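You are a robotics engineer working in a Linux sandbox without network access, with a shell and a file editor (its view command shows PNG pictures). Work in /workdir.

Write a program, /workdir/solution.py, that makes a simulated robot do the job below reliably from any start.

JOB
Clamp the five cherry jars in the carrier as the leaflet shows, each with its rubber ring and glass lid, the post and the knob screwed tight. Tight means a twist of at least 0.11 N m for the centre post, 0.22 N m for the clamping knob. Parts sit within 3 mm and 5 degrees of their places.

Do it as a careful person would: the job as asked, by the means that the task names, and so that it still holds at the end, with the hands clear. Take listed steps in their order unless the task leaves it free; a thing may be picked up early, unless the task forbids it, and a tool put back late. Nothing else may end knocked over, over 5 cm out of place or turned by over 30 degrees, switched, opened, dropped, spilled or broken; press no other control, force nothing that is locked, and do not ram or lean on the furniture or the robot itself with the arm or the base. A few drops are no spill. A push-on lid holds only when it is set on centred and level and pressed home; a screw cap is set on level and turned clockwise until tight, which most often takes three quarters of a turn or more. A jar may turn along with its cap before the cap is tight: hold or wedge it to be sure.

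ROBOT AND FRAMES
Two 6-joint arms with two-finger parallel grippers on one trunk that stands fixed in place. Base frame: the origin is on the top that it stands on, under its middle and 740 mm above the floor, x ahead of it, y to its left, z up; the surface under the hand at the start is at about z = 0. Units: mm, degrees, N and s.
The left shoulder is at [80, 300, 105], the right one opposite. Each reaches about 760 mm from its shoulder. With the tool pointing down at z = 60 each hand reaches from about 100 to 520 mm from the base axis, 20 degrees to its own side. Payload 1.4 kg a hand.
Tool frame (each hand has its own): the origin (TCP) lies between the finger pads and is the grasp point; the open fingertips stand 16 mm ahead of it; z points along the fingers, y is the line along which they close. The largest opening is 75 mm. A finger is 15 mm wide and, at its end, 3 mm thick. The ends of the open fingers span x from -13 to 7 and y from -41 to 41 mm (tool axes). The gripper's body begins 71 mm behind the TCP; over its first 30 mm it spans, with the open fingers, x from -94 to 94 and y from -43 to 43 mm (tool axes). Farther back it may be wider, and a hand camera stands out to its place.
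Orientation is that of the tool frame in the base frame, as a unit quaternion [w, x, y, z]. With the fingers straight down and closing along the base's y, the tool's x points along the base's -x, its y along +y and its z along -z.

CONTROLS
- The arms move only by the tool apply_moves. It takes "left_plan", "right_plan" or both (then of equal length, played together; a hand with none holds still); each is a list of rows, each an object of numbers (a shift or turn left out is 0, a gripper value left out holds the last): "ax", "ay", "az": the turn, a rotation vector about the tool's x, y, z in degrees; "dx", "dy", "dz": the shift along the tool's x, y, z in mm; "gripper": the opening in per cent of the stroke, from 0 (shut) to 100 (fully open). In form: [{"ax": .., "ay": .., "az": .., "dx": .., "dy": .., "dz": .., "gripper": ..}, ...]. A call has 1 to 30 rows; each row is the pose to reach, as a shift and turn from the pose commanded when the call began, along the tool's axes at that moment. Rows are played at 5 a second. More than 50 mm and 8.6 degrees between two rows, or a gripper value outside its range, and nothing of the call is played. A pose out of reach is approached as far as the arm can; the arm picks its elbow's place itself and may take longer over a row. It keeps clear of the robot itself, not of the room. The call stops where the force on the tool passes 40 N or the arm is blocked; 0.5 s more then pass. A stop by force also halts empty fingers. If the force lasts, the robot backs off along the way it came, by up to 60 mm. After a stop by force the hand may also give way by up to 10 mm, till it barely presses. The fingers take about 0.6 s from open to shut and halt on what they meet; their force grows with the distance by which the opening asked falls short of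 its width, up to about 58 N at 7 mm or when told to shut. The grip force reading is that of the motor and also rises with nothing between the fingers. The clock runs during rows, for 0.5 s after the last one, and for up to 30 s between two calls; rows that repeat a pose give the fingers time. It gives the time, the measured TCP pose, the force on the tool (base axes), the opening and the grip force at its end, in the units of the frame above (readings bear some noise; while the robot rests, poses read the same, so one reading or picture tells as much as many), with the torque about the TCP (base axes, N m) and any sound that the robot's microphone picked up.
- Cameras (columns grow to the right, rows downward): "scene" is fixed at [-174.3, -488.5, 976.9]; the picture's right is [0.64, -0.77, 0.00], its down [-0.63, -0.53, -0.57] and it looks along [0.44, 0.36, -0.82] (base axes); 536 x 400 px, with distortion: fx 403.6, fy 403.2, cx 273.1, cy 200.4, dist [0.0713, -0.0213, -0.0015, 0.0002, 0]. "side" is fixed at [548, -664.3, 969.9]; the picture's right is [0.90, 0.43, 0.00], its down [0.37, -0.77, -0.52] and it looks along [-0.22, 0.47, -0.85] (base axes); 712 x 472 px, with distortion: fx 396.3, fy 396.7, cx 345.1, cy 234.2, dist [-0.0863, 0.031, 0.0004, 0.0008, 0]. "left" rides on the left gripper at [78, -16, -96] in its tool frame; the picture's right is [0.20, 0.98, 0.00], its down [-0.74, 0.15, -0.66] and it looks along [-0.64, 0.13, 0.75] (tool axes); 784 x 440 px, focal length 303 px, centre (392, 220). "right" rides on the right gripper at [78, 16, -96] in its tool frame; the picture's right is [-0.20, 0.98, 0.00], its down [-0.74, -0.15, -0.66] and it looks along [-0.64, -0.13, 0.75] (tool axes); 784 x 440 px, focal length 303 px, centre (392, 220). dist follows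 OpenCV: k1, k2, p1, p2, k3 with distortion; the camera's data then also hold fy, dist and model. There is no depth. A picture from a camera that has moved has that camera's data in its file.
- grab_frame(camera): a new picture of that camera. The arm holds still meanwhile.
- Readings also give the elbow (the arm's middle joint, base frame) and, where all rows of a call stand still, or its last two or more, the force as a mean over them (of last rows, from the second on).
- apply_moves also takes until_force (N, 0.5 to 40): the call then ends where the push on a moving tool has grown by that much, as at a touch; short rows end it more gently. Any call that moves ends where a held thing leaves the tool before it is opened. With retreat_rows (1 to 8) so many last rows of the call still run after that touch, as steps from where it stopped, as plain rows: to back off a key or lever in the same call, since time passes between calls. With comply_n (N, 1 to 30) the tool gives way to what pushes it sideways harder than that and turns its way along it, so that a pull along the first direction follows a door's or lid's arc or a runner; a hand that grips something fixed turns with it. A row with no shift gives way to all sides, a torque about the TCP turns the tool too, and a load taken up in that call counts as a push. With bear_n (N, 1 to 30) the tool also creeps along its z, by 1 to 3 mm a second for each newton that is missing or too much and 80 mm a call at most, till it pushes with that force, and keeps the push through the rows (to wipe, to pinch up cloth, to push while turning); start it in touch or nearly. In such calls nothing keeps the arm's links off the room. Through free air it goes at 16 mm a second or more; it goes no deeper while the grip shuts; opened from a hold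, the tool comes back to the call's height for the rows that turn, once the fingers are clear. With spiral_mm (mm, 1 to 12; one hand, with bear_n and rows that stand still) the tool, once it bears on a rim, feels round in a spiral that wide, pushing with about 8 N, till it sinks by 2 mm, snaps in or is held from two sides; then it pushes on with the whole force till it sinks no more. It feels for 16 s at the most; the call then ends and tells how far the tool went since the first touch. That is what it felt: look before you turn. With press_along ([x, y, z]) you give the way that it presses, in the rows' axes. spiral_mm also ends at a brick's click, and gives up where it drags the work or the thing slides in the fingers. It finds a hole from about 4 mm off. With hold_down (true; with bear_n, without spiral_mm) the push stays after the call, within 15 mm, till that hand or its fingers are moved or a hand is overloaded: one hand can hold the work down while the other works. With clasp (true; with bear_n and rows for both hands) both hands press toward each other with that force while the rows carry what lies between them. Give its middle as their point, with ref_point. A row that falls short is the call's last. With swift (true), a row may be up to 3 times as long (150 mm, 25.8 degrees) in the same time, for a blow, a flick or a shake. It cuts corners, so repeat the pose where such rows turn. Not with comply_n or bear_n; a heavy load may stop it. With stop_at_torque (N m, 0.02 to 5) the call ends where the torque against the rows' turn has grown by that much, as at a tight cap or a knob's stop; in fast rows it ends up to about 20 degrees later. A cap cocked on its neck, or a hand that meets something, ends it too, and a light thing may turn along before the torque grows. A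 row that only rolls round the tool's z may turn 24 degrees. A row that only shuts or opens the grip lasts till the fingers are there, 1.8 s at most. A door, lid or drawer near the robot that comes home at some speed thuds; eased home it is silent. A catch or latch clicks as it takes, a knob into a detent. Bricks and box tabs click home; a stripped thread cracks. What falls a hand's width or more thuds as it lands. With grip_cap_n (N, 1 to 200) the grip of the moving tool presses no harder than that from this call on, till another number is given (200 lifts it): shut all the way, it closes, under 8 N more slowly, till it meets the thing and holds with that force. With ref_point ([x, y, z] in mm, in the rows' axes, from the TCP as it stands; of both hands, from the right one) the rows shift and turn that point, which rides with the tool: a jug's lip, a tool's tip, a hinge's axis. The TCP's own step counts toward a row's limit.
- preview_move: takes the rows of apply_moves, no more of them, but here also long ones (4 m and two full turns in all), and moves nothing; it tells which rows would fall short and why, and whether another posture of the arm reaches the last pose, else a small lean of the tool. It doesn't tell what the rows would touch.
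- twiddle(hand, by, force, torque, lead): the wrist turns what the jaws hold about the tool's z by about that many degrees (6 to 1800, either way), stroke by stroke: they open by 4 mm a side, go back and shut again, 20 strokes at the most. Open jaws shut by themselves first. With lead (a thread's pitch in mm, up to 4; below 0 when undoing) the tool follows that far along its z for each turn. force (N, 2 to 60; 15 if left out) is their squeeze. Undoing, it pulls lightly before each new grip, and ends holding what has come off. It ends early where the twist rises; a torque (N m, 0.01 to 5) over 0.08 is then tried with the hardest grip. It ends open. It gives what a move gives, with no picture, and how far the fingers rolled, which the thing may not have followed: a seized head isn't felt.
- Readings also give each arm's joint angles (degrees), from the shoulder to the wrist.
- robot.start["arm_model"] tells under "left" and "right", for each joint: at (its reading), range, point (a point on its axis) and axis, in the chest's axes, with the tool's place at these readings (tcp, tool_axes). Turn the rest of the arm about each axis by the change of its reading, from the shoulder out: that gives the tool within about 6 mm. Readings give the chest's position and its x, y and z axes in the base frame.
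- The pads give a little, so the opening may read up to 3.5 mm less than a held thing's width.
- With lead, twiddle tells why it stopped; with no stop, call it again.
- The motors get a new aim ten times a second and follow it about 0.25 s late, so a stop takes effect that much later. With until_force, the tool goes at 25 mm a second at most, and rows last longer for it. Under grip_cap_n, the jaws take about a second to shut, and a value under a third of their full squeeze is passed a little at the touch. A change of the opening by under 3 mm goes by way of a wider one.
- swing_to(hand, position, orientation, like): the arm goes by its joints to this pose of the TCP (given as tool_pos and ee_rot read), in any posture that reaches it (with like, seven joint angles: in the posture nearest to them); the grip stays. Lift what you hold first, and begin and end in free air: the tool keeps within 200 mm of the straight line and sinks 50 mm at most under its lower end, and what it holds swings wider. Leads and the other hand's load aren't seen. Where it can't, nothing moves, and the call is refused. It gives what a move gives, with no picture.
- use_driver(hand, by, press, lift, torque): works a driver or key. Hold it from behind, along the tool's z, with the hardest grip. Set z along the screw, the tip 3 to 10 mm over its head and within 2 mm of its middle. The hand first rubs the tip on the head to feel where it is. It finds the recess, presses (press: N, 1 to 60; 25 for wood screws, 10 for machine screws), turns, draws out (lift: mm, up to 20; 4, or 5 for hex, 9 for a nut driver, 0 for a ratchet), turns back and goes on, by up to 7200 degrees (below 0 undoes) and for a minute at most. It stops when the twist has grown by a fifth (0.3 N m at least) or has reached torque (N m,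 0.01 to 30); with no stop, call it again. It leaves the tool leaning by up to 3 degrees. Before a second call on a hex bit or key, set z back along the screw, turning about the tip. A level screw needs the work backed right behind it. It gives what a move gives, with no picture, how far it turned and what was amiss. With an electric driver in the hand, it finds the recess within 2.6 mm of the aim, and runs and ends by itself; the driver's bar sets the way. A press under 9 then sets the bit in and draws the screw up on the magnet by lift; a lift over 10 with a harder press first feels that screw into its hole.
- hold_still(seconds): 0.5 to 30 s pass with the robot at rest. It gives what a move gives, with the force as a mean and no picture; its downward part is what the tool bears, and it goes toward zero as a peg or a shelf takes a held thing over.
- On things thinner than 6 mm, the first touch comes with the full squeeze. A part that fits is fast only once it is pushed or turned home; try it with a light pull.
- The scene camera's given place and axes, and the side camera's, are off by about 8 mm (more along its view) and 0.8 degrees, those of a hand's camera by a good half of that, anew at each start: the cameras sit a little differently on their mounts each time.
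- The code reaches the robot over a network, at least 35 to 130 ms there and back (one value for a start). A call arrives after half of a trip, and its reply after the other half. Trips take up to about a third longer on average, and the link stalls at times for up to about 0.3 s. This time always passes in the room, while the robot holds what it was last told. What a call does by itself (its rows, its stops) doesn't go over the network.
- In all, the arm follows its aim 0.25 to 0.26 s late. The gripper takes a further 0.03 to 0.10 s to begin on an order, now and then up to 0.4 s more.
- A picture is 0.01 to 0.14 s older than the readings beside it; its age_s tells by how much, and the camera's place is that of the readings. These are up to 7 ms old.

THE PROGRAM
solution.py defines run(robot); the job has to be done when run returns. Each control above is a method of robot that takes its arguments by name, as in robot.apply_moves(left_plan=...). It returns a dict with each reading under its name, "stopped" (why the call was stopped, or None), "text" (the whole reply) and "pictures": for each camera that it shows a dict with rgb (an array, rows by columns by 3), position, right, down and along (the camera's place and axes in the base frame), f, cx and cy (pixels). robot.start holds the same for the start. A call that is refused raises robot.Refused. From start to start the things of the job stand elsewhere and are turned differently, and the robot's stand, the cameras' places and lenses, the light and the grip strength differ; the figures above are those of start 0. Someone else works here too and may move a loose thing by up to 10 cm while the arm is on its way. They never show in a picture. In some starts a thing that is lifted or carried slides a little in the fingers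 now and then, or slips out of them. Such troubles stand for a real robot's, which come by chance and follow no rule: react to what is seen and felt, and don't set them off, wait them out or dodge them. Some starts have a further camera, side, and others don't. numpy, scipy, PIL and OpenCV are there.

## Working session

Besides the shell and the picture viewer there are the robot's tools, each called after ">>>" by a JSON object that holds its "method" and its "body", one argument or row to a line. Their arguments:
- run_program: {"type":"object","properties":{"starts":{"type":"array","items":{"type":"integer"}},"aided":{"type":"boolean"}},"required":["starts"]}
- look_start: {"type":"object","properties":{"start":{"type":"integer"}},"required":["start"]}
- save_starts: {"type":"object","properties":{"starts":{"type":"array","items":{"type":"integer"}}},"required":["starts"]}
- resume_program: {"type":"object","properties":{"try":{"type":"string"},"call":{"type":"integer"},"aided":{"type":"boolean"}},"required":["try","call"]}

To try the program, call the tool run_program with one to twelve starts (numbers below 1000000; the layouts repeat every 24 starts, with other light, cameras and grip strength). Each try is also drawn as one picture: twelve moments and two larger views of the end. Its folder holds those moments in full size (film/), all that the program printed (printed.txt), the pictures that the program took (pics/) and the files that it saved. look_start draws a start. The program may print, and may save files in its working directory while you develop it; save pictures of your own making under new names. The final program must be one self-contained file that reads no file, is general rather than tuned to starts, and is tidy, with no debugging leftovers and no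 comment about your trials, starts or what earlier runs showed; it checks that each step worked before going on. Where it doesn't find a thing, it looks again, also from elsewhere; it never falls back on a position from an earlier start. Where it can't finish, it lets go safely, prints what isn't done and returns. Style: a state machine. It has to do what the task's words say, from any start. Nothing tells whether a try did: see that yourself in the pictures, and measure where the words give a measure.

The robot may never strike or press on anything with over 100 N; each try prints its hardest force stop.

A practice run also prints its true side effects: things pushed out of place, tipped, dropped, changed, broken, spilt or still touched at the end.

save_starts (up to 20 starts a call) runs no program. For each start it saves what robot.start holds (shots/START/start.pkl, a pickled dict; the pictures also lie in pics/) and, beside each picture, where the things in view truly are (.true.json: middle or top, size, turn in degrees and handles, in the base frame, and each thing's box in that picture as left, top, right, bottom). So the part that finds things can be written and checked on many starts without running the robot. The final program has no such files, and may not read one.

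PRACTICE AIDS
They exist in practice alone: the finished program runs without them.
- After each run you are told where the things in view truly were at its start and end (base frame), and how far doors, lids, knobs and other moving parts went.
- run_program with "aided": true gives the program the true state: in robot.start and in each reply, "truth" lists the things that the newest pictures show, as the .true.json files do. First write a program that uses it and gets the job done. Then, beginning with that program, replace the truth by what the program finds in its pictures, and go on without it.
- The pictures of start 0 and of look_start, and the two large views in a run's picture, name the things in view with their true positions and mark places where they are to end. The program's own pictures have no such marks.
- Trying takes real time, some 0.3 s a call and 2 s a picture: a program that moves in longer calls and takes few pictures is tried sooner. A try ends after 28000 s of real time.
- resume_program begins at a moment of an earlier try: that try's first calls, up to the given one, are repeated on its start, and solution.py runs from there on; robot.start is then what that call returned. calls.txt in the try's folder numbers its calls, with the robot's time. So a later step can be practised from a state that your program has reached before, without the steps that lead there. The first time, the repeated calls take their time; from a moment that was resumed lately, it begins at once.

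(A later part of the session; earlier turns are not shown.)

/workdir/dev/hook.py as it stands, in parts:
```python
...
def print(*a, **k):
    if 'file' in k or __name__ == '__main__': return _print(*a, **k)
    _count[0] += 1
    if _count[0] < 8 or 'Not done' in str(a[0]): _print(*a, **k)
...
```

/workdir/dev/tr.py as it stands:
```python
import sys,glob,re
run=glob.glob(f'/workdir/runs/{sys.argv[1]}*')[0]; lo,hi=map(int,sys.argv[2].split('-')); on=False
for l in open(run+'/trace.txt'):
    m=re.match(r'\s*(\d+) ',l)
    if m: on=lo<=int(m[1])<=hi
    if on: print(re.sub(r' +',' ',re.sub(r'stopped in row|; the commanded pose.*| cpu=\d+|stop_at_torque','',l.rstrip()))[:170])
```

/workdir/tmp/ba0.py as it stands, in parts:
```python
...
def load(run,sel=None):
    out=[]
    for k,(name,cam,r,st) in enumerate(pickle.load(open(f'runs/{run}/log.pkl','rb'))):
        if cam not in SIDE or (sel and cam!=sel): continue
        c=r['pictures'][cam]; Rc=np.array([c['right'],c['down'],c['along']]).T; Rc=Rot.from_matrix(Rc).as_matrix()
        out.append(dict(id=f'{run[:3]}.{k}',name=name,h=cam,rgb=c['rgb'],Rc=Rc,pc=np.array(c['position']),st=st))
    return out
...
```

>>> {"method": "resume_program", "body": {
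  "try": "027_start113",
  "call": 727,
  "aided": true
}}

```text
start 113: the program ran to its end; ended at 1334 s after 16 calls; force stops 0; side effects: pj knob is still touched; picture: runs/029_start113/film.png
truly, at the start (base frame, mm): jar carrier middle [325.0, 50.0, 11.0], turned -90.0 degrees; cherry jar middle [187.0, 238.0, 38.0], turned 96.0 degrees; rubber ring middle [480.0, 460.0, 18.0], turned -179.0 degrees; glass lid middle [269.0, -161.0, 7.0], turned -89.0 degrees; cherry jar middle [258.0, 512.0, 38.0], turned -149.0 degrees; rubber ring middle [481.0, 380.0, 18.0], turned -179.0 degrees; glass lid middle [129.0, 88.0, 7.0], turned 175.0 degrees; cherry jar middle [607.0, 477.0, 38.0], turned -156.0 degrees; rubber ring middle [482.0, 300.0, 18.0], turned -179.0 degrees; glass lid middle [69.0, -134.0, 7.0], turned 83.0 degrees; cherry jar middle [338.0, 266.0, 38.0], turned -6.0 degrees; rubber ring middle [483.0, 220.0, 18.0], turned -179.0 degrees; glass lid middle [497.0, 21.0, 7.0], turned -143.0 degrees; cherry jar middle [274.0, 373.0, 38.0], turned 54.0 degrees; rubber ring middle [484.0, 140.0, 18.0], turned -179.0 degrees; glass lid middle [358.0, -382.0, 7.0], turned 36.0 degrees
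truly, at the end (base frame, mm): jar carrier middle [325.0, 50.0, 11.0], turned -90.0 degrees; cherry jar middle [273.0, 12.0, 46.0], turned -55.0 degrees; rubber ring middle [269.0, 10.0, 75.0], turned -144.0 degrees; glass lid middle [271.0, 88.0, 83.0], turned 149.0 degrees; cherry jar middle [270.0, 89.0, 46.0], turned -98.0 degrees; rubber ring middle [266.0, 91.0, 75.0], turned 144.0 degrees; glass lid middle [391.0, 50.0, 83.0], turned -99.0 degrees; cherry jar middle [344.0, 112.0, 46.0], turned -41.0 degrees; rubber ring middle [346.0, 117.0, 75.0], turned 72.0 degrees; glass lid middle [273.0, 12.0, 83.0], turned -10.0 degrees; cherry jar middle [392.0, 49.0, 46.0], turned 152.0 degrees; rubber ring middle [346.0, -17.0, 75.0], turned -72.0 degrees; glass lid middle [345.0, 112.0, 83.0], turned -150.0 degrees; cherry jar middle [344.0, -12.0, 46.0], turned -62.0 degrees; rubber ring middle [396.0, 48.0, 75.0], turned 0.0 degrees; glass lid middle [343.0, -12.0, 83.0], turned 137.0 degrees
```

```bash
cd /workdir; cat $(ls -td runs/*/ | head -1)trace.txt | cut -c1-130
```

```text
ANGLE 0
  728 3r rel[-0.3 -0.6 8.8] tilt 0.2 yaw 50 F[-2 -2 4] Tz -0.02 gap 36.0/35  
  729 LOOK seen rel[-0.9 -0.1 9.1] tilt 0.2 yaw 50 LLSRLRLWk inhand[-2.1 -0.3 0.5 0.5 -0.5 -0.0]
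  730 4r rel[1.9 0.1 12.6] tilt 0.1 yaw 50 F[-2 -3 -2] Tz 0.01 gap 36.0/35  
  731 LOOK seen rel[1.7 -0.0 12.1] tilt 0.1 yaw 50 LLSRLLWk inhand[-2.1 -0.3 0.4 0.6 -0.5 -0.0]
  732 3r rel[2.0 -0.3 14.8] tilt 0.2 yaw 50 F[-3 -4 -2] Tz -0.04 gap 36.0/35  
  733 LOOK seen rel[2.1 -0.0 15.0] tilt 0.2 yaw 50 LLSRLLWk inhand[-2.0 -0.3 0.3 0.6 -0.5 -0.0]
ANGLE 10
  734 3r rel[-0.7 0.6 9.6] tilt 0.4 yaw 51 F[3 4 2] Tz 0.01 gap 36.0/36  
  735 3r rel[-0.8 -0.3 11.6] tilt 0.2 yaw 51 F[1 4 1] Tz 0.01 gap 36.0/35  
  736 4r rel[-0.3 1.1 8.2] tilt 0.5 yaw 51 F[2 3 8] Tz 0.00 gap 36.0/35  
  737 6r rel[0.5 0.5 7.8] tilt 0.3 yaw 41 F[-3 -2 1] Tz 0.06 gap 36.0/35  
  738 LOOK seen rel[0.9 0.6 8.1] tilt 0.5 yaw 41 LLSLLWk inhand[-2.1 -0.3 0.3 0.6 -0.5 -0.0]
  739 4r rel[1.0 0.4 8.9] tilt 0.3 yaw 41 F[-2 -3 -8] Tz 0.05 gap 36.0/35  
  740 LOOK seen rel[0.7 0.4 8.2] tilt 0.2 yaw 41 LLSLLWk inhand[-2.1 -0.3 0.3 0.6 -0.5 -0.0]
  741 3r rel[0.4 0.5 8.8] tilt 0.5 yaw 41 F[-3 -4 -11] Tz 0.06 gap 36.0/36  
  742 LOOK seen rel[0.6 0.3 8.3] tilt 0.5 yaw 41 LLSLLWk inhand[-2.0 -0.3 0.3 0.6 -0.5 -0.0]
FAST
  743 4r rel[0.3 0.6 7.4] tilt 0.1 yaw 41 F[2 3 4] Tz 0.05 gap 36.0/35  
```

```bash
cd /workdir; for r in 113 96 115 110 119 116; do echo "=== $r"; grep -n -B7 -A3 "TROUBLE" runs/027_start$r/trace.txt | grep -v "knob" | cut -c1-150 | head -$([ $r = 113 ] && echo 50 || echo 34); done
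```

```text
=== 113
366-  339 LOOK seen hand[-1.0 -3.1 35.1 9.9 -7.1 -1.0] cllsrrrJJJJP 
367-  340 5r hand[-0.4 -0.4 39.9 -0.4 -0.1 0.3] F[-2 2 -2] Tz 0.04 gap 19.6/0  
368-  341 LOOK seen hand[-0.7 -1.0 40.4 -0.3 -0.1 0.2] cllsrrrJJJJP 
369-341 GRASP ring  t=697 cpu=144
370-  342 6r hand[-1.2 1.3 11.0 0.0 0.4 0.1] F[-0 -0 1] Tz 0.06 gap 19.6/0  
371-  343 LOOK seen hand[-1.2 1.0 11.4 0.0 0.4 0.2] cllsrrrJJJP 
372-  344 4r hand[-2.2 0.7 8.1 -0.1 0.1 0.1] F[1 -2 23] Tz -0.03 gap 19.6/0  
373:TROUBLE the hand does not get to the ring
374-344 RECOVER ring  t=702 cpu=145
375-  345 2r rel[2.5 -2.0 -0.1] tilt 0.2 yaw -1 F[-0 -0 0] Tz 0.01 gap 29.4/0  
376-  346 7r rel[2.5 -2.0 -0.1] tilt 0.2 yaw -1 F[-2 1 -1] Tz -0.02 gap 29.4/0  
--
380-  348 LOOK seen hand[1.0 0.2 44.3 -7.1 -4.4 0.1] cllsrrrJJJJP 
381-  349 4r hand[-0.4 1.3 39.9 -0.2 0.1 -0.3] F[-2 2 -1] Tz 0.00 gap 19.6/0  
382-  350 LOOK seen hand[0.2 1.1 39.9 -0.3 -0.0 -0.3] cllsrrrJJJJP 
383-350 GRASP ring  t=710 cpu=148
384-  351 6r hand[-1.4 -0.8 10.6 0.1 0.2 -0.0] F[3 -1 4] Tz 0.02 gap 19.2/0  
385-  352 LOOK seen hand[-1.4 -0.7 10.9 0.2 0.3 -0.0] cllsrrrJJJJP 
386-  353 4r hand[-1.1 0.8 8.6 -0.2 -0.4 0.2] F[1 -2 21] Tz 0.05 gap 19.2/0  
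387:TROUBLE the hand does not get to the ring
388-353 RECOVER ring  t=716 cpu=149
389-  354 2r rel[2.5 -2.1 -0.1] tilt 0.2 yaw -1 F[1 -2 3] Tz 0.03 gap 29.4/0  
390-  355 7r rel[2.5 -2.1 -0.1] tilt 0.2 yaw -1 F[-3 2 -1] Tz 0.02 gap 29.4/0  
--
394-  357 LOOK seen hand[5.0 -2.7 42.0 13.6 8.0 -0.0] llrrr 
395-  358 7r hand[-3.5 1.4 38.4 0.5 0.6 0.6] F[1 -1 1] Tz 0.00 gap 19.6/0  
396-  359 LOOK seen hand[-2.1 1.1 38.2 0.5 0.8 0.2] llsrrr 
397-359 GRASP ring  t=724 cpu=152
398-  360 6r hand[0.5 -1.0 10.8 0.0 -0.3 0.1] F[1 0 1] Tz -0.01 gap 19.6/0  
399-  361 LOOK seen hand[1.7 -0.5 11.1 0.0 -0.4 -0.0] llsrrr 
400-  362 4r hand[0.7 -0.7 8.4 -0.3 -0.9 0.0] F[-1 1 19] Tz -0.02 gap 19.6/0  
401:TROUBLE the hand does not get to the ring
402-362 RECOVER ring  t=730 cpu=153
403-  363 2r rel[2.3 -2.0 -0.2] tilt 0.3 yaw -1 F[-1 0 0] Tz -0.02 gap 29.4/0  
404-  364 7r rel[2.3 -2.0 -0.2] tilt 0.3 yaw -1 F[-2 2 -1] Tz 0.02 gap 29.4/0  
--
408-  366 LOOK seen hand[-2.3 14.1 47.4 -8.2 -2.7 28.8] llsrrr 
409-  367 8r hand[-4.9 -1.2 39.6 -0.2 0.3 0.5] F[-2 2 0] Tz 0.02 gap 19.6/0  
410-  368 LOOK seen STRAYED-ring hand[-2.6 -0.2 39.5 0.0 0.4 -0.9] lllsrrlJJJ 
411-368 GRASP ring  t=739 cpu=157
412-  369 6r hand[-0.8 2.6 9.9 0.0 0.2 -0.4] F[2 -3 5] Tz -0.05 gap 19.6/0  
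413-  370 LOOK seen hand[-1.1 0.9 10.4 0.1 0.2 -0.8] llsrrrlJ 
414-  371 4r hand[-1.4 0.9 8.3 0.1 -0.3 -0.2] F[-2 -1 19] Tz -0.02 gap 19.6/0  
415:TROUBLE the hand does not get to the ring
416-371 RECOVER ring  t=744 cpu=158
417-  372 2r rel[0.4 -1.4 0.3] tilt 0.1 yaw 0 F[-0 -0 1] Tz 0.00 gap 29.4/0  
418-  373 7r rel[0.4 -1.4 0.3] tilt 0.1 yaw 0 F[-2 2 -0] Tz 0.01 gap 29.4/0  
--
891-  737 2r hand[1.3 0.3 0.3] yaw 29 z 131.0 carrier[325.9 47.5 -0.2] F[0 0 -1] Tz 0.00 gap 36.0/35  
892-  738 24r hand[1.1 4.2 -0.2] yaw -122 z 131.0 carrier[325.9 47.5 -0.2] F[1 -2 5] Tz 0.03 gap 36.0/35 stop_at_torque  
=== 96
188-  199 LOOK seen hand[-1.4 0.1 19.8 0.1 0.3 -0.0] jj 
189-  200 5r hand[-0.7 -0.1 0.7 0.5 -0.1 -0.2] F[1 0 1] Tz -0.01 gap 74.9/0  
190-  201 LOOK seen hand[-0.9 -0.1 0.6 0.6 -0.0 -0.2] jj 
191-  202 2r hand[-0.9 0.7 -0.3 0.4 -0.1 0.1] F[-0 0 0] Tz -0.02 gap 55.1/35  
192-  203 5r rel[-537.0 125.0 15.1] tilt 0.2 yaw 63 F[0 -1 -5] Tz -0.02 gap 55.1/35  
193-  204 LOOK seen rel[-537.6 124.7 15.5] tilt 0.5 yaw 62 jj inhand[0.2 0.1 -1.0 -0.0 -0.2 0.2]
194-204 CARRY jar  t=446 cpu=79
195:TROUBLE there is no clear way
196-204 RECOVER jar  t=446 cpu=88
197-  205 4r rel[-537.4 124.7 27.4] tilt 0.5 yaw 62 F[0 1 -4] Tz -0.02 gap 55.1/35  
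198-  206 LOOK seen rel[-537.6 124.6 27.6] tilt 0.6 yaw 62 jj inhand[0.2 0.1 -1.2 -0.0 -0.3 0.2]
199-206 CARRY jar  t=456 cpu=88
200:TROUBLE there is no clear way
201-206 RECOVER jar  t=456 cpu=97
202-  207 4r rel[-538.1 125.6 39.9] tilt 0.5 yaw 62 F[1 1 -3] Tz -0.01 gap 55.1/35  
203-  208 LOOK seen rel[-538.1 125.5 39.9] tilt 0.6 yaw 62 j inhand[0.2 0.1 -1.2 -0.0 -0.3 0.2]
--
662-  562 6r hand[53.8 -2.4 83.5 -6.0 -3.9 32.2] F[1 -1 0] Tz 0.00 gap 74.9/0  
663-  563 LOOK seen hand[54.3 -2.7 83.0 -6.1 -3.8 32.4] lssw 
664-  564 7r hand[0.4 0.2 43.9 0.1 -0.0 -0.6] F[-1 0 0] Tz 0.01 gap 74.9/0  
665-  565 LOOK seen hand[0.2 -0.1 44.2 0.1 0.1 -0.6] ls 
666-565 GRASP lid  t=1105 cpu=255
667-  566 7r hand[0.7 2.2 12.3 0.1 -0.1 -0.2] F[-1 -1 1] Tz 0.01 gap 74.9/0  
668-  567 LOOK seen hand[-36.9 44.9 12.4 0.2 -0.1 -0.3] ls 
669:TROUBLE the lid is not where it was
670-567 RECOVER lid  t=1107 cpu=255
671-  568 2r rel[-138.2 373.0 -75.1] tilt 0.2 yaw -153 F[-1 -0 1] Tz 0.04 gap 74.9/0  
672-  569 8r rel[-138.2 373.0 -75.1] tilt 0.2 yaw -153 F[-0 -0 -1] Tz 0.03 gap 74.9/0  
=== 115
271-  268 5r hand[0.5 -0.0 2.6 -0.2 -0.0 0.4] F[-1 -0 1] Tz -0.03 gap 75.0/0  
272-  269 LOOK seen hand[0.6 0.5 2.8 -0.1 -0.1 0.4] rrrjr 
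273-  270 3r hand[0.3 0.2 0.3 -0.2 -0.3 0.1] F[-1 0 0] Tz -0.01 gap 75.0/0  
274-  271 2r hand[0.2 -0.8 -0.3 -0.2 -0.3 0.1] F[-0 0 0] Tz 0.00 gap 55.0/37  
275-  272 5r rel[-430.3 -85.8 14.7] tilt 0.7 yaw 144 F[-6 -2 -3] Tz -0.02 gap 55.0/37  
276-  273 LOOK seen rel[-430.2 -86.3 15.8] tilt 1.0 yaw 144 rrrrjr inhand[0.2 0.0 -1.6 0.1 -0.6 0.1]
277-273 CARRY jar  t=555 cpu=103
278:TROUBLE there is no clear way
279-273 RECOVER jar  t=555 cpu=121
280-  274 4r rel[-430.7 -86.3 26.8] tilt 1.0 yaw 144 F[-4 -2 -4] Tz -0.01 gap 55.0/37  
281-  275 LOOK seen rel[-430.6 -86.0 26.8] tilt 1.0 yaw 144 crrrrjr inhand[0.2 0.0 -1.6 0.1 -0.6 0.1]
282-275 CARRY jar  t=574 cpu=122
283:TROUBLE there is no clear way
284-275 RECOVER jar  t=574 cpu=137
285-  276 4r rel[-430.0 -85.7 38.3] tilt 1.1 yaw 144 F[-5 -1 -3] Tz 0.00 gap 55.0/36  
286-  277 LOOK seen rel[-430.1 -86.0 37.9] tilt 1.1 yaw 144 crrrrjr inhand[0.2 0.0 -1.6 0.1 -0.6 0.1]
=== 110
246-  244 15r hand[-67.6 -41.0 69.0 -11.8 5.4 11.2] F[4 1 0] Tz 0.00 gap 75.0/0  
247-  245 LOOK seen hand[-66.4 -42.8 69.2 -11.6 5.4 10.9] jr 
248-  246 6r hand[-1.8 -0.2 65.3 -0.3 0.2 0.3] F[-4 -2 -1] Tz 0.03 gap 75.0/0  
249-  247 LOOK seen hand[-0.3 -1.2 65.3 -0.2 0.0 0.3] j 
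250-247 GRASP jar  t=533 cpu=99
251-  248 8r hand[2.8 3.2 20.7 -0.1 -0.4 0.3] F[0 -1 1] Tz 0.07 gap 75.0/0  
252-  249 LOOK UNSEEN hand[2.8 3.2 20.7 -0.1 -0.4 0.3]  
253:TROUBLE the jar is not where it was
254-249 RECOVER jar  t=536 cpu=100
255-  250 2r rel[410.4 6.4 0.0] tilt 0.0 yaw -0 F[-1 0 -0] Tz 0.02 gap 75.0/0  
256-  251 8r rel[410.4 6.4 0.0] tilt 0.0 yaw -0 F[2 -0 -1] Tz 0.01 gap 75.0/0  
--
469-  415 6r hand[0.9 1.1 9.5 -0.0 -0.1 -0.5] F[-0 1 1] Tz 0.01 gap 19.6/0  
470-  416 LOOK seen hand[0.6 1.1 9.7 -0.0 -0.1 -0.4] r 
471-  417 4r hand[-0.4 -0.7 1.2 0.0 -0.0 -0.0] F[-1 -2 7] Tz 0.00 gap 19.6/0  
472-  418 LOOK seen hand[-0.1 -0.7 1.8 0.1 -0.1 -0.0] r 
473-  419 3r hand[-0.6 -0.2 1.6 -0.1 -0.0 0.1] F[0 -2 13] Tz -0.01 gap 19.6/0  
474-  420 3r hand[-0.6 -0.2 1.4 0.0 0.2 0.2] F[0 -3 17] Tz -0.02 gap 19.6/0  
475-  421 2r hand[0.3 0.8 1.3 0.3 0.5 0.2] F[1 -2 16] Tz -0.03 gap 14.4/7  
476:TROUBLE the fingers missed the ring
477-421 RECOVER ring  t=828 cpu=179
478-  422 2r rel[-199.0 213.4 -73.5] tilt 0.2 yaw -153 F[4 -1 16] Tz 0.01 gap 24.2/0  
479-  423 7r rel[-199.0 213.4 -73.5] tilt 0.2 yaw -153 F[1 -1 -1] Tz -0.01 gap 24.4/0  
=== 119
491-  433 LOOK seen hand[0.2 0.3 43.4 0.4 -0.3 -0.2] r 
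492-433 GRASP ring  t=861 cpu=202
493-  434 7r hand[-1.9 -1.2 5.7 -0.3 0.7 0.3] F[5 3 1] Tz -0.01 gap 19.3/0  
494-  435 LOOK seen hand[-1.5 -0.4 4.7 -0.3 0.6 2.7] r 
495-  436 4r hand[0.4 -0.1 0.7 0.0 0.3 0.6] F[4 3 1] Tz -0.01 gap 19.3/0  
496-  437 LOOK seen hand[0.9 -0.3 0.9 0.0 0.2 0.3] r 
497-  438 2r hand[1.8 0.6 3.1 0.3 -0.1 0.1] F[-0 1 -0] Tz -0.01 gap 0.0/17  
498:TROUBLE the fingers missed the ring
499-438 RECOVER ring  t=868 cpu=203
500-  439 2r rel[-390.2 68.9 16.0] tilt 0.0 yaw -34 F[5 2 1] Tz 0.01 gap 9.9/0  
501-  440 8r rel[-390.2 68.9 16.0] tilt 0.0 yaw -34 F[-4 -2 -2] Tz 0.02 gap 9.9/0  
=== 116
625-  534 14r hand[-20.1 -88.7 101.0 -0.2 -0.8 -7.7] F[-0 -0 1] Tz 0.00 gap 75.0/0  
626-  535 LOOK seen hand[-20.0 -87.7 100.9 -0.2 -0.8 -7.7] l 
627-  536 6r hand[0.9 0.2 43.8 0.0 0.2 -0.1] F[-4 0 -1] Tz 0.01 gap 75.0/0  
628-  537 LOOK seen hand[0.4 -1.6 44.3 -0.0 0.5 -0.1] l 
629-537 GRASP lid  t=984 cpu=221
630-  538 7r hand[1.0 -0.7 10.1 0.2 -0.3 -0.1] F[2 1 1] Tz -0.03 gap 75.0/0  
631-  539 LOOK UNSEEN hand[1.0 -0.7 10.1 0.2 -0.3 -0.1]  
632:TROUBLE the lid is not where it was
633-539 RECOVER lid  t=987 cpu=222
634-  540 2r rel[420.3 -117.1 -0.0] tilt 0.0 yaw -0 F[1 -1 0] Tz 0.01 gap 75.0/0  
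635-  541 8r rel[420.3 -117.1 -0.0] tilt 0.0 yaw -0 F[-2 -1 -1] Tz 0.01 gap 75.0/0  
```

```bash
cd /workdir; python dev/tr.py 027_start113 305-345 | cut -c1-140; python dev/tr.py 027_start113 371-400 | cut -c1-140;  timeout 200 python dev/show.py 027_start113 329,331,332,333,334,335,336,337,343,352,361,370 1.2 "(240,60,570,340)"
```

```text
 305 4r rel[-0.2 0.9 6.7] tilt 0.3 yaw 115 F[0 -0 -1] Tz -0.01 gap 55.3/35
 306 4r rel[-0.5 1.0 2.7] tilt 0.3 yaw 115 F[1 -1 -1] Tz 0.02 gap 55.3/35
 307 4r rel[0.3 0.7 0.7] tilt 0.3 yaw 115 F[1 -0 2] Tz 0.00 gap 55.3/35
 308 LOOK seen rel[-0.5 0.9 0.9] tilt 0.3 yaw 115 rJJjP inhand[-1.5 -0.0 -2.4 -0.4 -0.8 0.0]
 309 3r rel[-0.5 0.9 0.9] tilt 0.3 yaw 115 F[1 -1 2] Tz 0.03 gap 55.3/35
309 RELEASE jar t=643
 310 2r rel[-0.3 0.9 1.0] tilt 0.3 yaw 115 F[-1 1 1] Tz 0.00 gap 66.5/0
 311 8r rel[0.0 0.0 0.0] tilt 0.0 yaw 0 F[-0 -1 -2] Tz -0.01 gap 66.5/0
311 CHECK jar t=648
 312 LOOK seen rel[-0.8 0.6 0.6] tilt 0.1 yaw 0 clrrlJrrJjP
OFFSET True [1.0 0.6 0.1 0.0] [344 112 46]y-41t0
312 CHOOSE t=648
312 APPROACH ring left at [487 299 16] pitch 8 -> [345 111 74] t=648
 313 9r hand[-52.7 -61.1 76.4 -0.6 0.2 -0.1] F[-1 -0 0] Tz -0.02 gap 19.6/0
 314 LOOK seen hand[-52.9 -60.8 76.6 -0.7 0.2 -0.2] rrrr
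 315 5r hand[0.7 0.9 41.3 0.1 -0.0 0.3] F[-2 -1 -1] Tz 0.04 gap 19.6/0
 316 LOOK seen hand[0.5 0.1 41.7 0.1 -0.0 0.3] rrrr
316 GRASP ring t=657
 317 6r hand[-0.5 -0.9 9.3 -0.1 -0.1 -0.1] F[-1 -2 0] Tz 0.03 gap 19.6/0
 318 LOOK seen hand[-0.7 0.1 9.6 0.1 -0.0 0.0] rrr
 319 4r hand[-0.1 0.0 1.5 0.2 -0.1 0.0] F[2 1 6] Tz 0.00 gap 19.2/0
 320 LOOK seen hand[-0.0 0.1 1.9 0.2 -0.1 0.0] rrr
 321 3r hand[-0.0 0.9 1.8 0.0 -0.0 0.0] F[-3 -0 5] Tz -0.01 gap 19.2/0
 322 3r hand[-0.3 0.3 0.9 0.1 -0.2 -0.0] F[1 1 12] Tz 0.01 gap 19.2/0
 323 2r hand[2.6 -1.3 0.5 -0.7 -1.0 -0.3] F[2 -0 12] Tz 0.02 gap 4.5/14
 324 5r rel[221.9 -77.7 -45.1] tilt 1.2 yaw 109 F[-1 -1 -1] Tz -0.02 gap 4.5/15
 325 LOOK seen rel[221.5 -80.0 -43.3] tilt 4.9 yaw 111 rrrr inhand[2.0 1.3 0.2 2.4 -4.3 -2.8]
325 CARRY ring t=669
 326 22r rel[78.2 -38.6 32.0] tilt 6.7 yaw 20 F[4 -0 1] Tz 0.05 gap 4.5/14
 327 LOOK seen rel[78.0 -38.8 31.4] tilt 6.8 yaw 20 clsrrrJrJP inhand[2.0 1.3 0.2 2.2 -4.4 -2.8]
 328 7r rel[-1.6 -0.9 42.7] tilt 7.9 yaw 0 F[1 0 -1] Tz 0.03 gap 4.5/14
 329 LOOK seen rel[-1.8 -0.7 42.9] tilt 7.9 yaw 0 cllsrrrJJJJJP inhand[2.0 1.2 0.3 2.3 -4.4 -2.8]
 330 6r rel[1.1 0.9 23.1] tilt 7.8 yaw 0 F[2 -1 0] Tz -0.01 gap 4.5/14
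 331 LOOK seen rel[-0.0 1.5 23.3] tilt 7.8 yaw 0 clsrrrJJJJJP inhand[2.0 1.2 0.3 2.3 -4.5 -2.7]
331 HOOK ring t=682
 332 5r rel[0.6 1.1 10.7] tilt 8.1 yaw 0 F[1 -1 1] Tz 0.02 gap 4.5/14
 333 LOOK seen rel[0.7 1.1 10.4] tilt 8.1 yaw 0 clsrrrJJJJJP inhand[2.0 1.2 0.3 2.2 -4.5 -2.8]
 334 4r rel[-0.8 1.5 9.2] tilt 8.2 yaw -0 F[-0 1 0] Tz 0.03 gap 4.5/15
 335 4r rel[1.1 -1.3 6.3] tilt 7.9 yaw 1 F[-2 2 -1] Tz 0.01 gap 4.5/14
335 RELEASE ring t=690
 336 2r rel[3.1 -4.2 7.3] tilt 8.7 yaw 0 F[-0 1 0] Tz -0.02 gap 15.4/0
 337 5r rel[0.0 0.0 0.0] tilt 0.0 yaw 0 F[-2 1 -2] Tz 0.01 gap 15.4/0
337 CHECK ring t=692
 338 LOOK seen rel[2.3 -1.9 -0.0] tilt 0.1 yaw -1 cllsrrrJJJJP
OFFSET True [3.0 -0.0 0.1 0.8] [349 118 76]y72t0
338 CHOOSE t=692
338 APPROACH ring left at [348 112 75] pitch 8 -> [345 110 75] t=692
 339 LOOK seen hand[-1.0 -3.1 35.1 9.9 -7.1 -1.0] cllsrrrJJJJP
 340 5r hand[-0.4 -0.4 39.9 -0.4 -0.1 0.3] F[-2 2 -2] Tz 0.04 gap 19.6/0
 341 LOOK seen hand[-0.7 -1.0 40.4 -0.3 -0.1 0.2] cllsrrrJJJJP
341 GRASP ring t=697
 342 6r hand[-1.2 1.3 11.0 0.0 0.4 0.1] F[-0 -0 1] Tz 0.06 gap 19.6/0
 343 LOOK seen hand[-1.2 1.0 11.4 0.0 0.4 0.2] cllsrrrJJJP
 344 4r hand[-2.2 0.7 8.1 -0.1 0.1 0.1] F[1 -2 23] Tz -0.03 gap 19.6/0
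TROUBLE the hand does not get to the ring
344 RECOVER ring t=702
 345 2r rel[2.5 -2.0 -0.1] tilt 0.2 yaw -1 F[-0 -0 0] Tz 0.01 gap 29.4/0
 371 4r hand[-1.4 0.9 8.3 0.1 -0.3 -0.2] F[-2 -1 19] Tz -0.02 gap 19.6/0
TROUBLE the hand does not get to the ring
371 RECOVER ring t=744
 372 2r rel[0.4 -1.4 0.3] tilt 0.1 yaw 0 F[-0 -0 1] Tz 0.00 gap 29.4/0
 373 7r rel[0.4 -1.4 0.3] tilt 0.1 yaw 0 F[-2 2 -0] Tz 0.01 gap 29.4/0
 374 LOOK seen rel[0.4 -1.4 0.4] tilt 0.1 yaw 0 lllsrrlJP
374 CHOOSE t=749
374 SEARCH carrier t=749
 375 15r F[2 -2 2] Tz -0.01 gap 74.9/0
 376 LOOK UNSEEN llsrrrrJJJJP
376 CHOOSE t=753
376 SEARCH carrier t=753
 377 15r F[0 -0 -3] Tz 0.00 gap 74.9/0
 378 21r F[-2 -2 -2] Tz -0.01 gap 74.9/0
 379 LOOK UNSEEN lrrrlJJJJJP
379 CHOOSE t=763
379 SEARCH carrier t=763
 380 21r F[1 -1 3] Tz -0.01 gap 74.9/0
 381 18r F[0 -0 2] Tz 0.02 gap 74.9/0
 382 LOOK seen clllsrrrJJJJwP
382 CHOOSE t=774
382 APPROACH ring left at [486 379 16] pitch 0 -> [271 88 75] t=774
 383 11r hand[-17.0 -90.5 71.2 -2.7 -3.1 5.2] F[-3 1 -0] Tz 0.02 gap 19.6/0
 384 LOOK UNSEEN hand[-15.7 -90.9 72.2 -2.8 -3.2 5.0] clRrrJJJ
 385 5r hand[-4.1 -0.7 40.5 -0.2 0.3 0.1] F[-4 0 -1] Tz 0.03 gap 19.6/0
 386 LOOK seen hand[-3.3 -2.0 40.2 -0.2 0.4 0.0] crrrr
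386 GRASP ring t=783
 387 6r hand[0.7 1.8 9.3 0.3 0.3 0.0] F[1 0 1] Tz 0.02 gap 19.6/0
 388 LOOK seen hand[1.5 -0.0 9.4 0.2 0.4 -0.0] rrr
 389 4r hand[-0.8 1.1 1.7 0.1 -0.3 -0.2] F[-3 -1 0] Tz 0.02 gap 19.6/0
 390 LOOK seen hand[-0.3 0.5 2.0 0.1 -0.2 -0.3] rrr
 391 3r hand[0.1 0.4 1.1 0.1 -0.1 -0.3] F[-5 -1 5] Tz -0.01 gap 19.6/1
 392 2r hand[-1.2 0.4 1.2 0.4 0.1 -0.3] F[-4 -0 3] Tz -0.03 gap 5.6/13
 393 5r rel[-1.7 -364.3 -42.0] tilt 0.2 yaw 37 F[4 0 -1] Tz 0.01 gap 5.6/13
 394 LOOK seen rel[-1.6 -365.0 -41.9] tilt 0.6 yaw 35 r inhand[-0.6 0.7 1.5 0.6 -0.4 1.9]
394 CARRY ring t=793
 395 14r rel[-27.6 -91.7 42.0] tilt 8.6 yaw 6 F[-1 0 0] Tz -0.01 gap 5.6/13
 396 LOOK seen rel[-28.2 -92.3 42.2] tilt 8.4 yaw 6 cllsRrlJrJJ inhand[-0.6 0.7 1.6 0.7 -0.5 1.9]
 397 6r rel[-1.1 0.1 38.3] tilt 8.1 yaw 0 F[1 -1 0] Tz 0.03 gap 5.6/13
 398 LOOK seen rel[-1.3 0.1 38.7] tilt 8.0 yaw 0 clllsRlJrJJJJP inhand[-0.6 0.7 1.6 0.7 -0.4 1.8]
 399 6r rel[1.2 -0.3 22.4] tilt 8.2 yaw 0 F[1 -2 0] Tz 0.00 gap 5.6/13
 400 LOOK seen rel[1.4 -0.4 22.4] tilt 8.1 yaw 0 clllsRlJrJJJJP inhand[-0.5 0.7 1.5 0.7 -0.4 1.7]
400 HOOK ring t=804
['0329', '0331', '0333', '0343', '0352', '0361', '0370']
```

View /workdir/tmp/a.png

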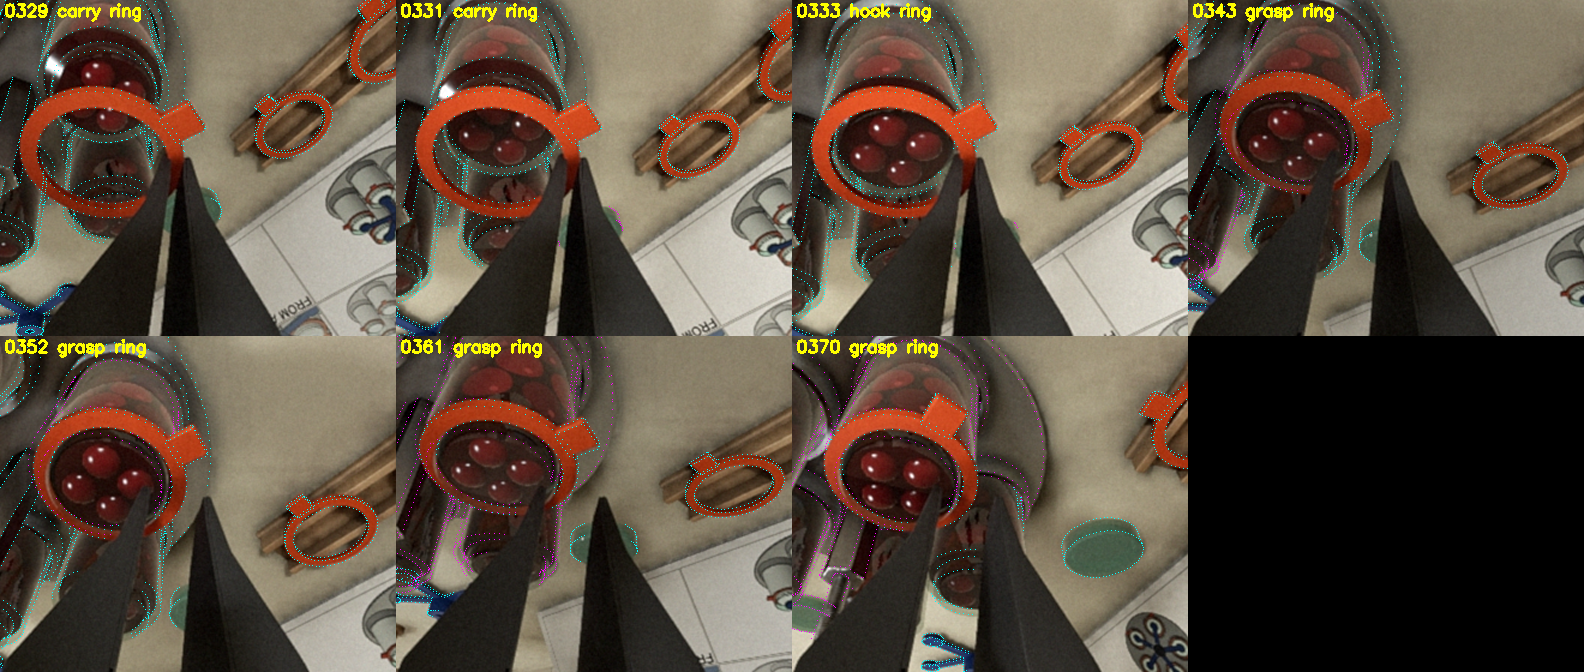

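```bash
cd /workdir; python - <<'EOF'
import pickle, numpy as np
log=pickle.load(open('runs/027_start113/log.pkl','rb'))
for n,k,kw,out in log:
    if n in (312,329,331,333,338,339,343,347,352,356,361,365,370,374,382) and out.get('truth'):
        print(n,[(t['name'][-4:],np.round(t['centre'],1).tolist(),round(t['yaw']),round(t['tilt'],1)) for t in out['truth'] if np.hypot(t['centre'][0]-345,t['centre'][1]-112)<25 or 'carrier' in t['name']])
EOF
grep -h -B3 "^OFFSET" runs/02[5-7]_*/trace.txt | grep -A3 "CHECK ring" | grep OFFSET | awk '{print $3}' | tr -d '[' | sort -n | tail -12 | tr '\n' ' '; echo;  grep -h -B3 "^OFFSET" runs/02[5-7]_*/trace.txt | grep -A3 "CHECK lid" | grep OFFSET | awk '{print $3}' | tr -d '[' | sort -n | tail -12 | tr '\n' ' '
```

```text
312 [('rier', [325.0, 50.0, 11.0], -90, 0), (' jar', [344.0, 112.0, 46.0], -41, 0)]
329 [('rier', [325.0, 50.0, 11.0], -90, 0), (' jar', [344.0, 112.0, 46.0], -41, 0), ('ring', [346.0, 114.0, 118.0], 72, 8)]
331 [('rier', [325.0, 50.0, 11.0], -90, 0), (' jar', [344.0, 112.0, 46.0], -41, 0), ('ring', [345.0, 117.0, 99.0], 72, 8)]
333 [('rier', [325.0, 50.0, 11.0], -90, 0), (' jar', [344.0, 112.0, 46.0], -41, 0), ('ring', [345.0, 117.0, 86.0], 72, 8)]
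338 [('rier', [325.0, 50.0, 11.0], -90, 0), (' jar', [346.0, 114.0, 46.0], -42, 0), ('ring', [349.0, 118.0, 76.0], 72, 0)]
339 [('rier', [325.0, 50.0, 11.0], -90, 0), (' jar', [346.0, 114.0, 46.0], -42, 0), ('ring', [349.0, 118.0, 76.0], 72, 0)]
343 [('rier', [325.0, 50.0, 11.0], -90, 0), (' jar', [346.0, 114.0, 46.0], -42, 0), ('ring', [349.0, 118.0, 76.0], 72, 0)]
347 [('rier', [325.0, 50.0, 11.0], -90, 0), (' jar', [346.0, 114.0, 46.0], -42, 0), ('ring', [349.0, 118.0, 76.0], 72, 0)]
352 [('rier', [325.0, 50.0, 11.0], -90, 0), (' jar', [346.0, 114.0, 46.0], -42, 0), ('ring', [349.0, 118.0, 76.0], 72, 0)]
356 [('rier', [325.0, 50.0, 11.0], -90, 0), (' jar', [344.0, 112.0, 46.0], -41, 0), ('ring', [346.0, 117.0, 76.0], 72, 0)]
361 [('rier', [325.0, 50.0, 11.0], -90, 0), (' jar', [344.0, 112.0, 46.0], -41, 0), ('ring', [346.0, 117.0, 76.0], 72, 0)]
365 [('rier', [325.0, 50.0, 11.0], -90, 0), (' jar', [344.0, 112.0, 46.0], -42, 0), ('ring', [346.0, 117.0, 76.0], 72, 0)]
370 [('rier', [325.0, 50.0, 11.0], -90, 0), (' jar', [344.0, 112.0, 46.0], -42, 0), ('ring', [346.0, 117.0, 76.0], 72, 0)]
374 [('rier', [325.0, 50.0, 11.0], -90, 0), (' jar', [344.0, 112.0, 46.0], -41, 0), ('ring', [346.0, 117.0, 76.0], 72, 0)]
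382 [('rier', [325.0, 50.0, 11.0], -90, 0), (' jar', [344.0, 112.0, 46.0], -41, 0), ('ring', [346.0, 117.0, 76.0], 72, 0)]
1.6 1.6 1.6 1.7 1.7 1.9 2.0 2.2 2.3 2.6 3.0 3.4 
1.4 1.5 1.5 1.5 1.6 1.6 1.6 1.7 1.7 1.8 2.3 3.8 
```

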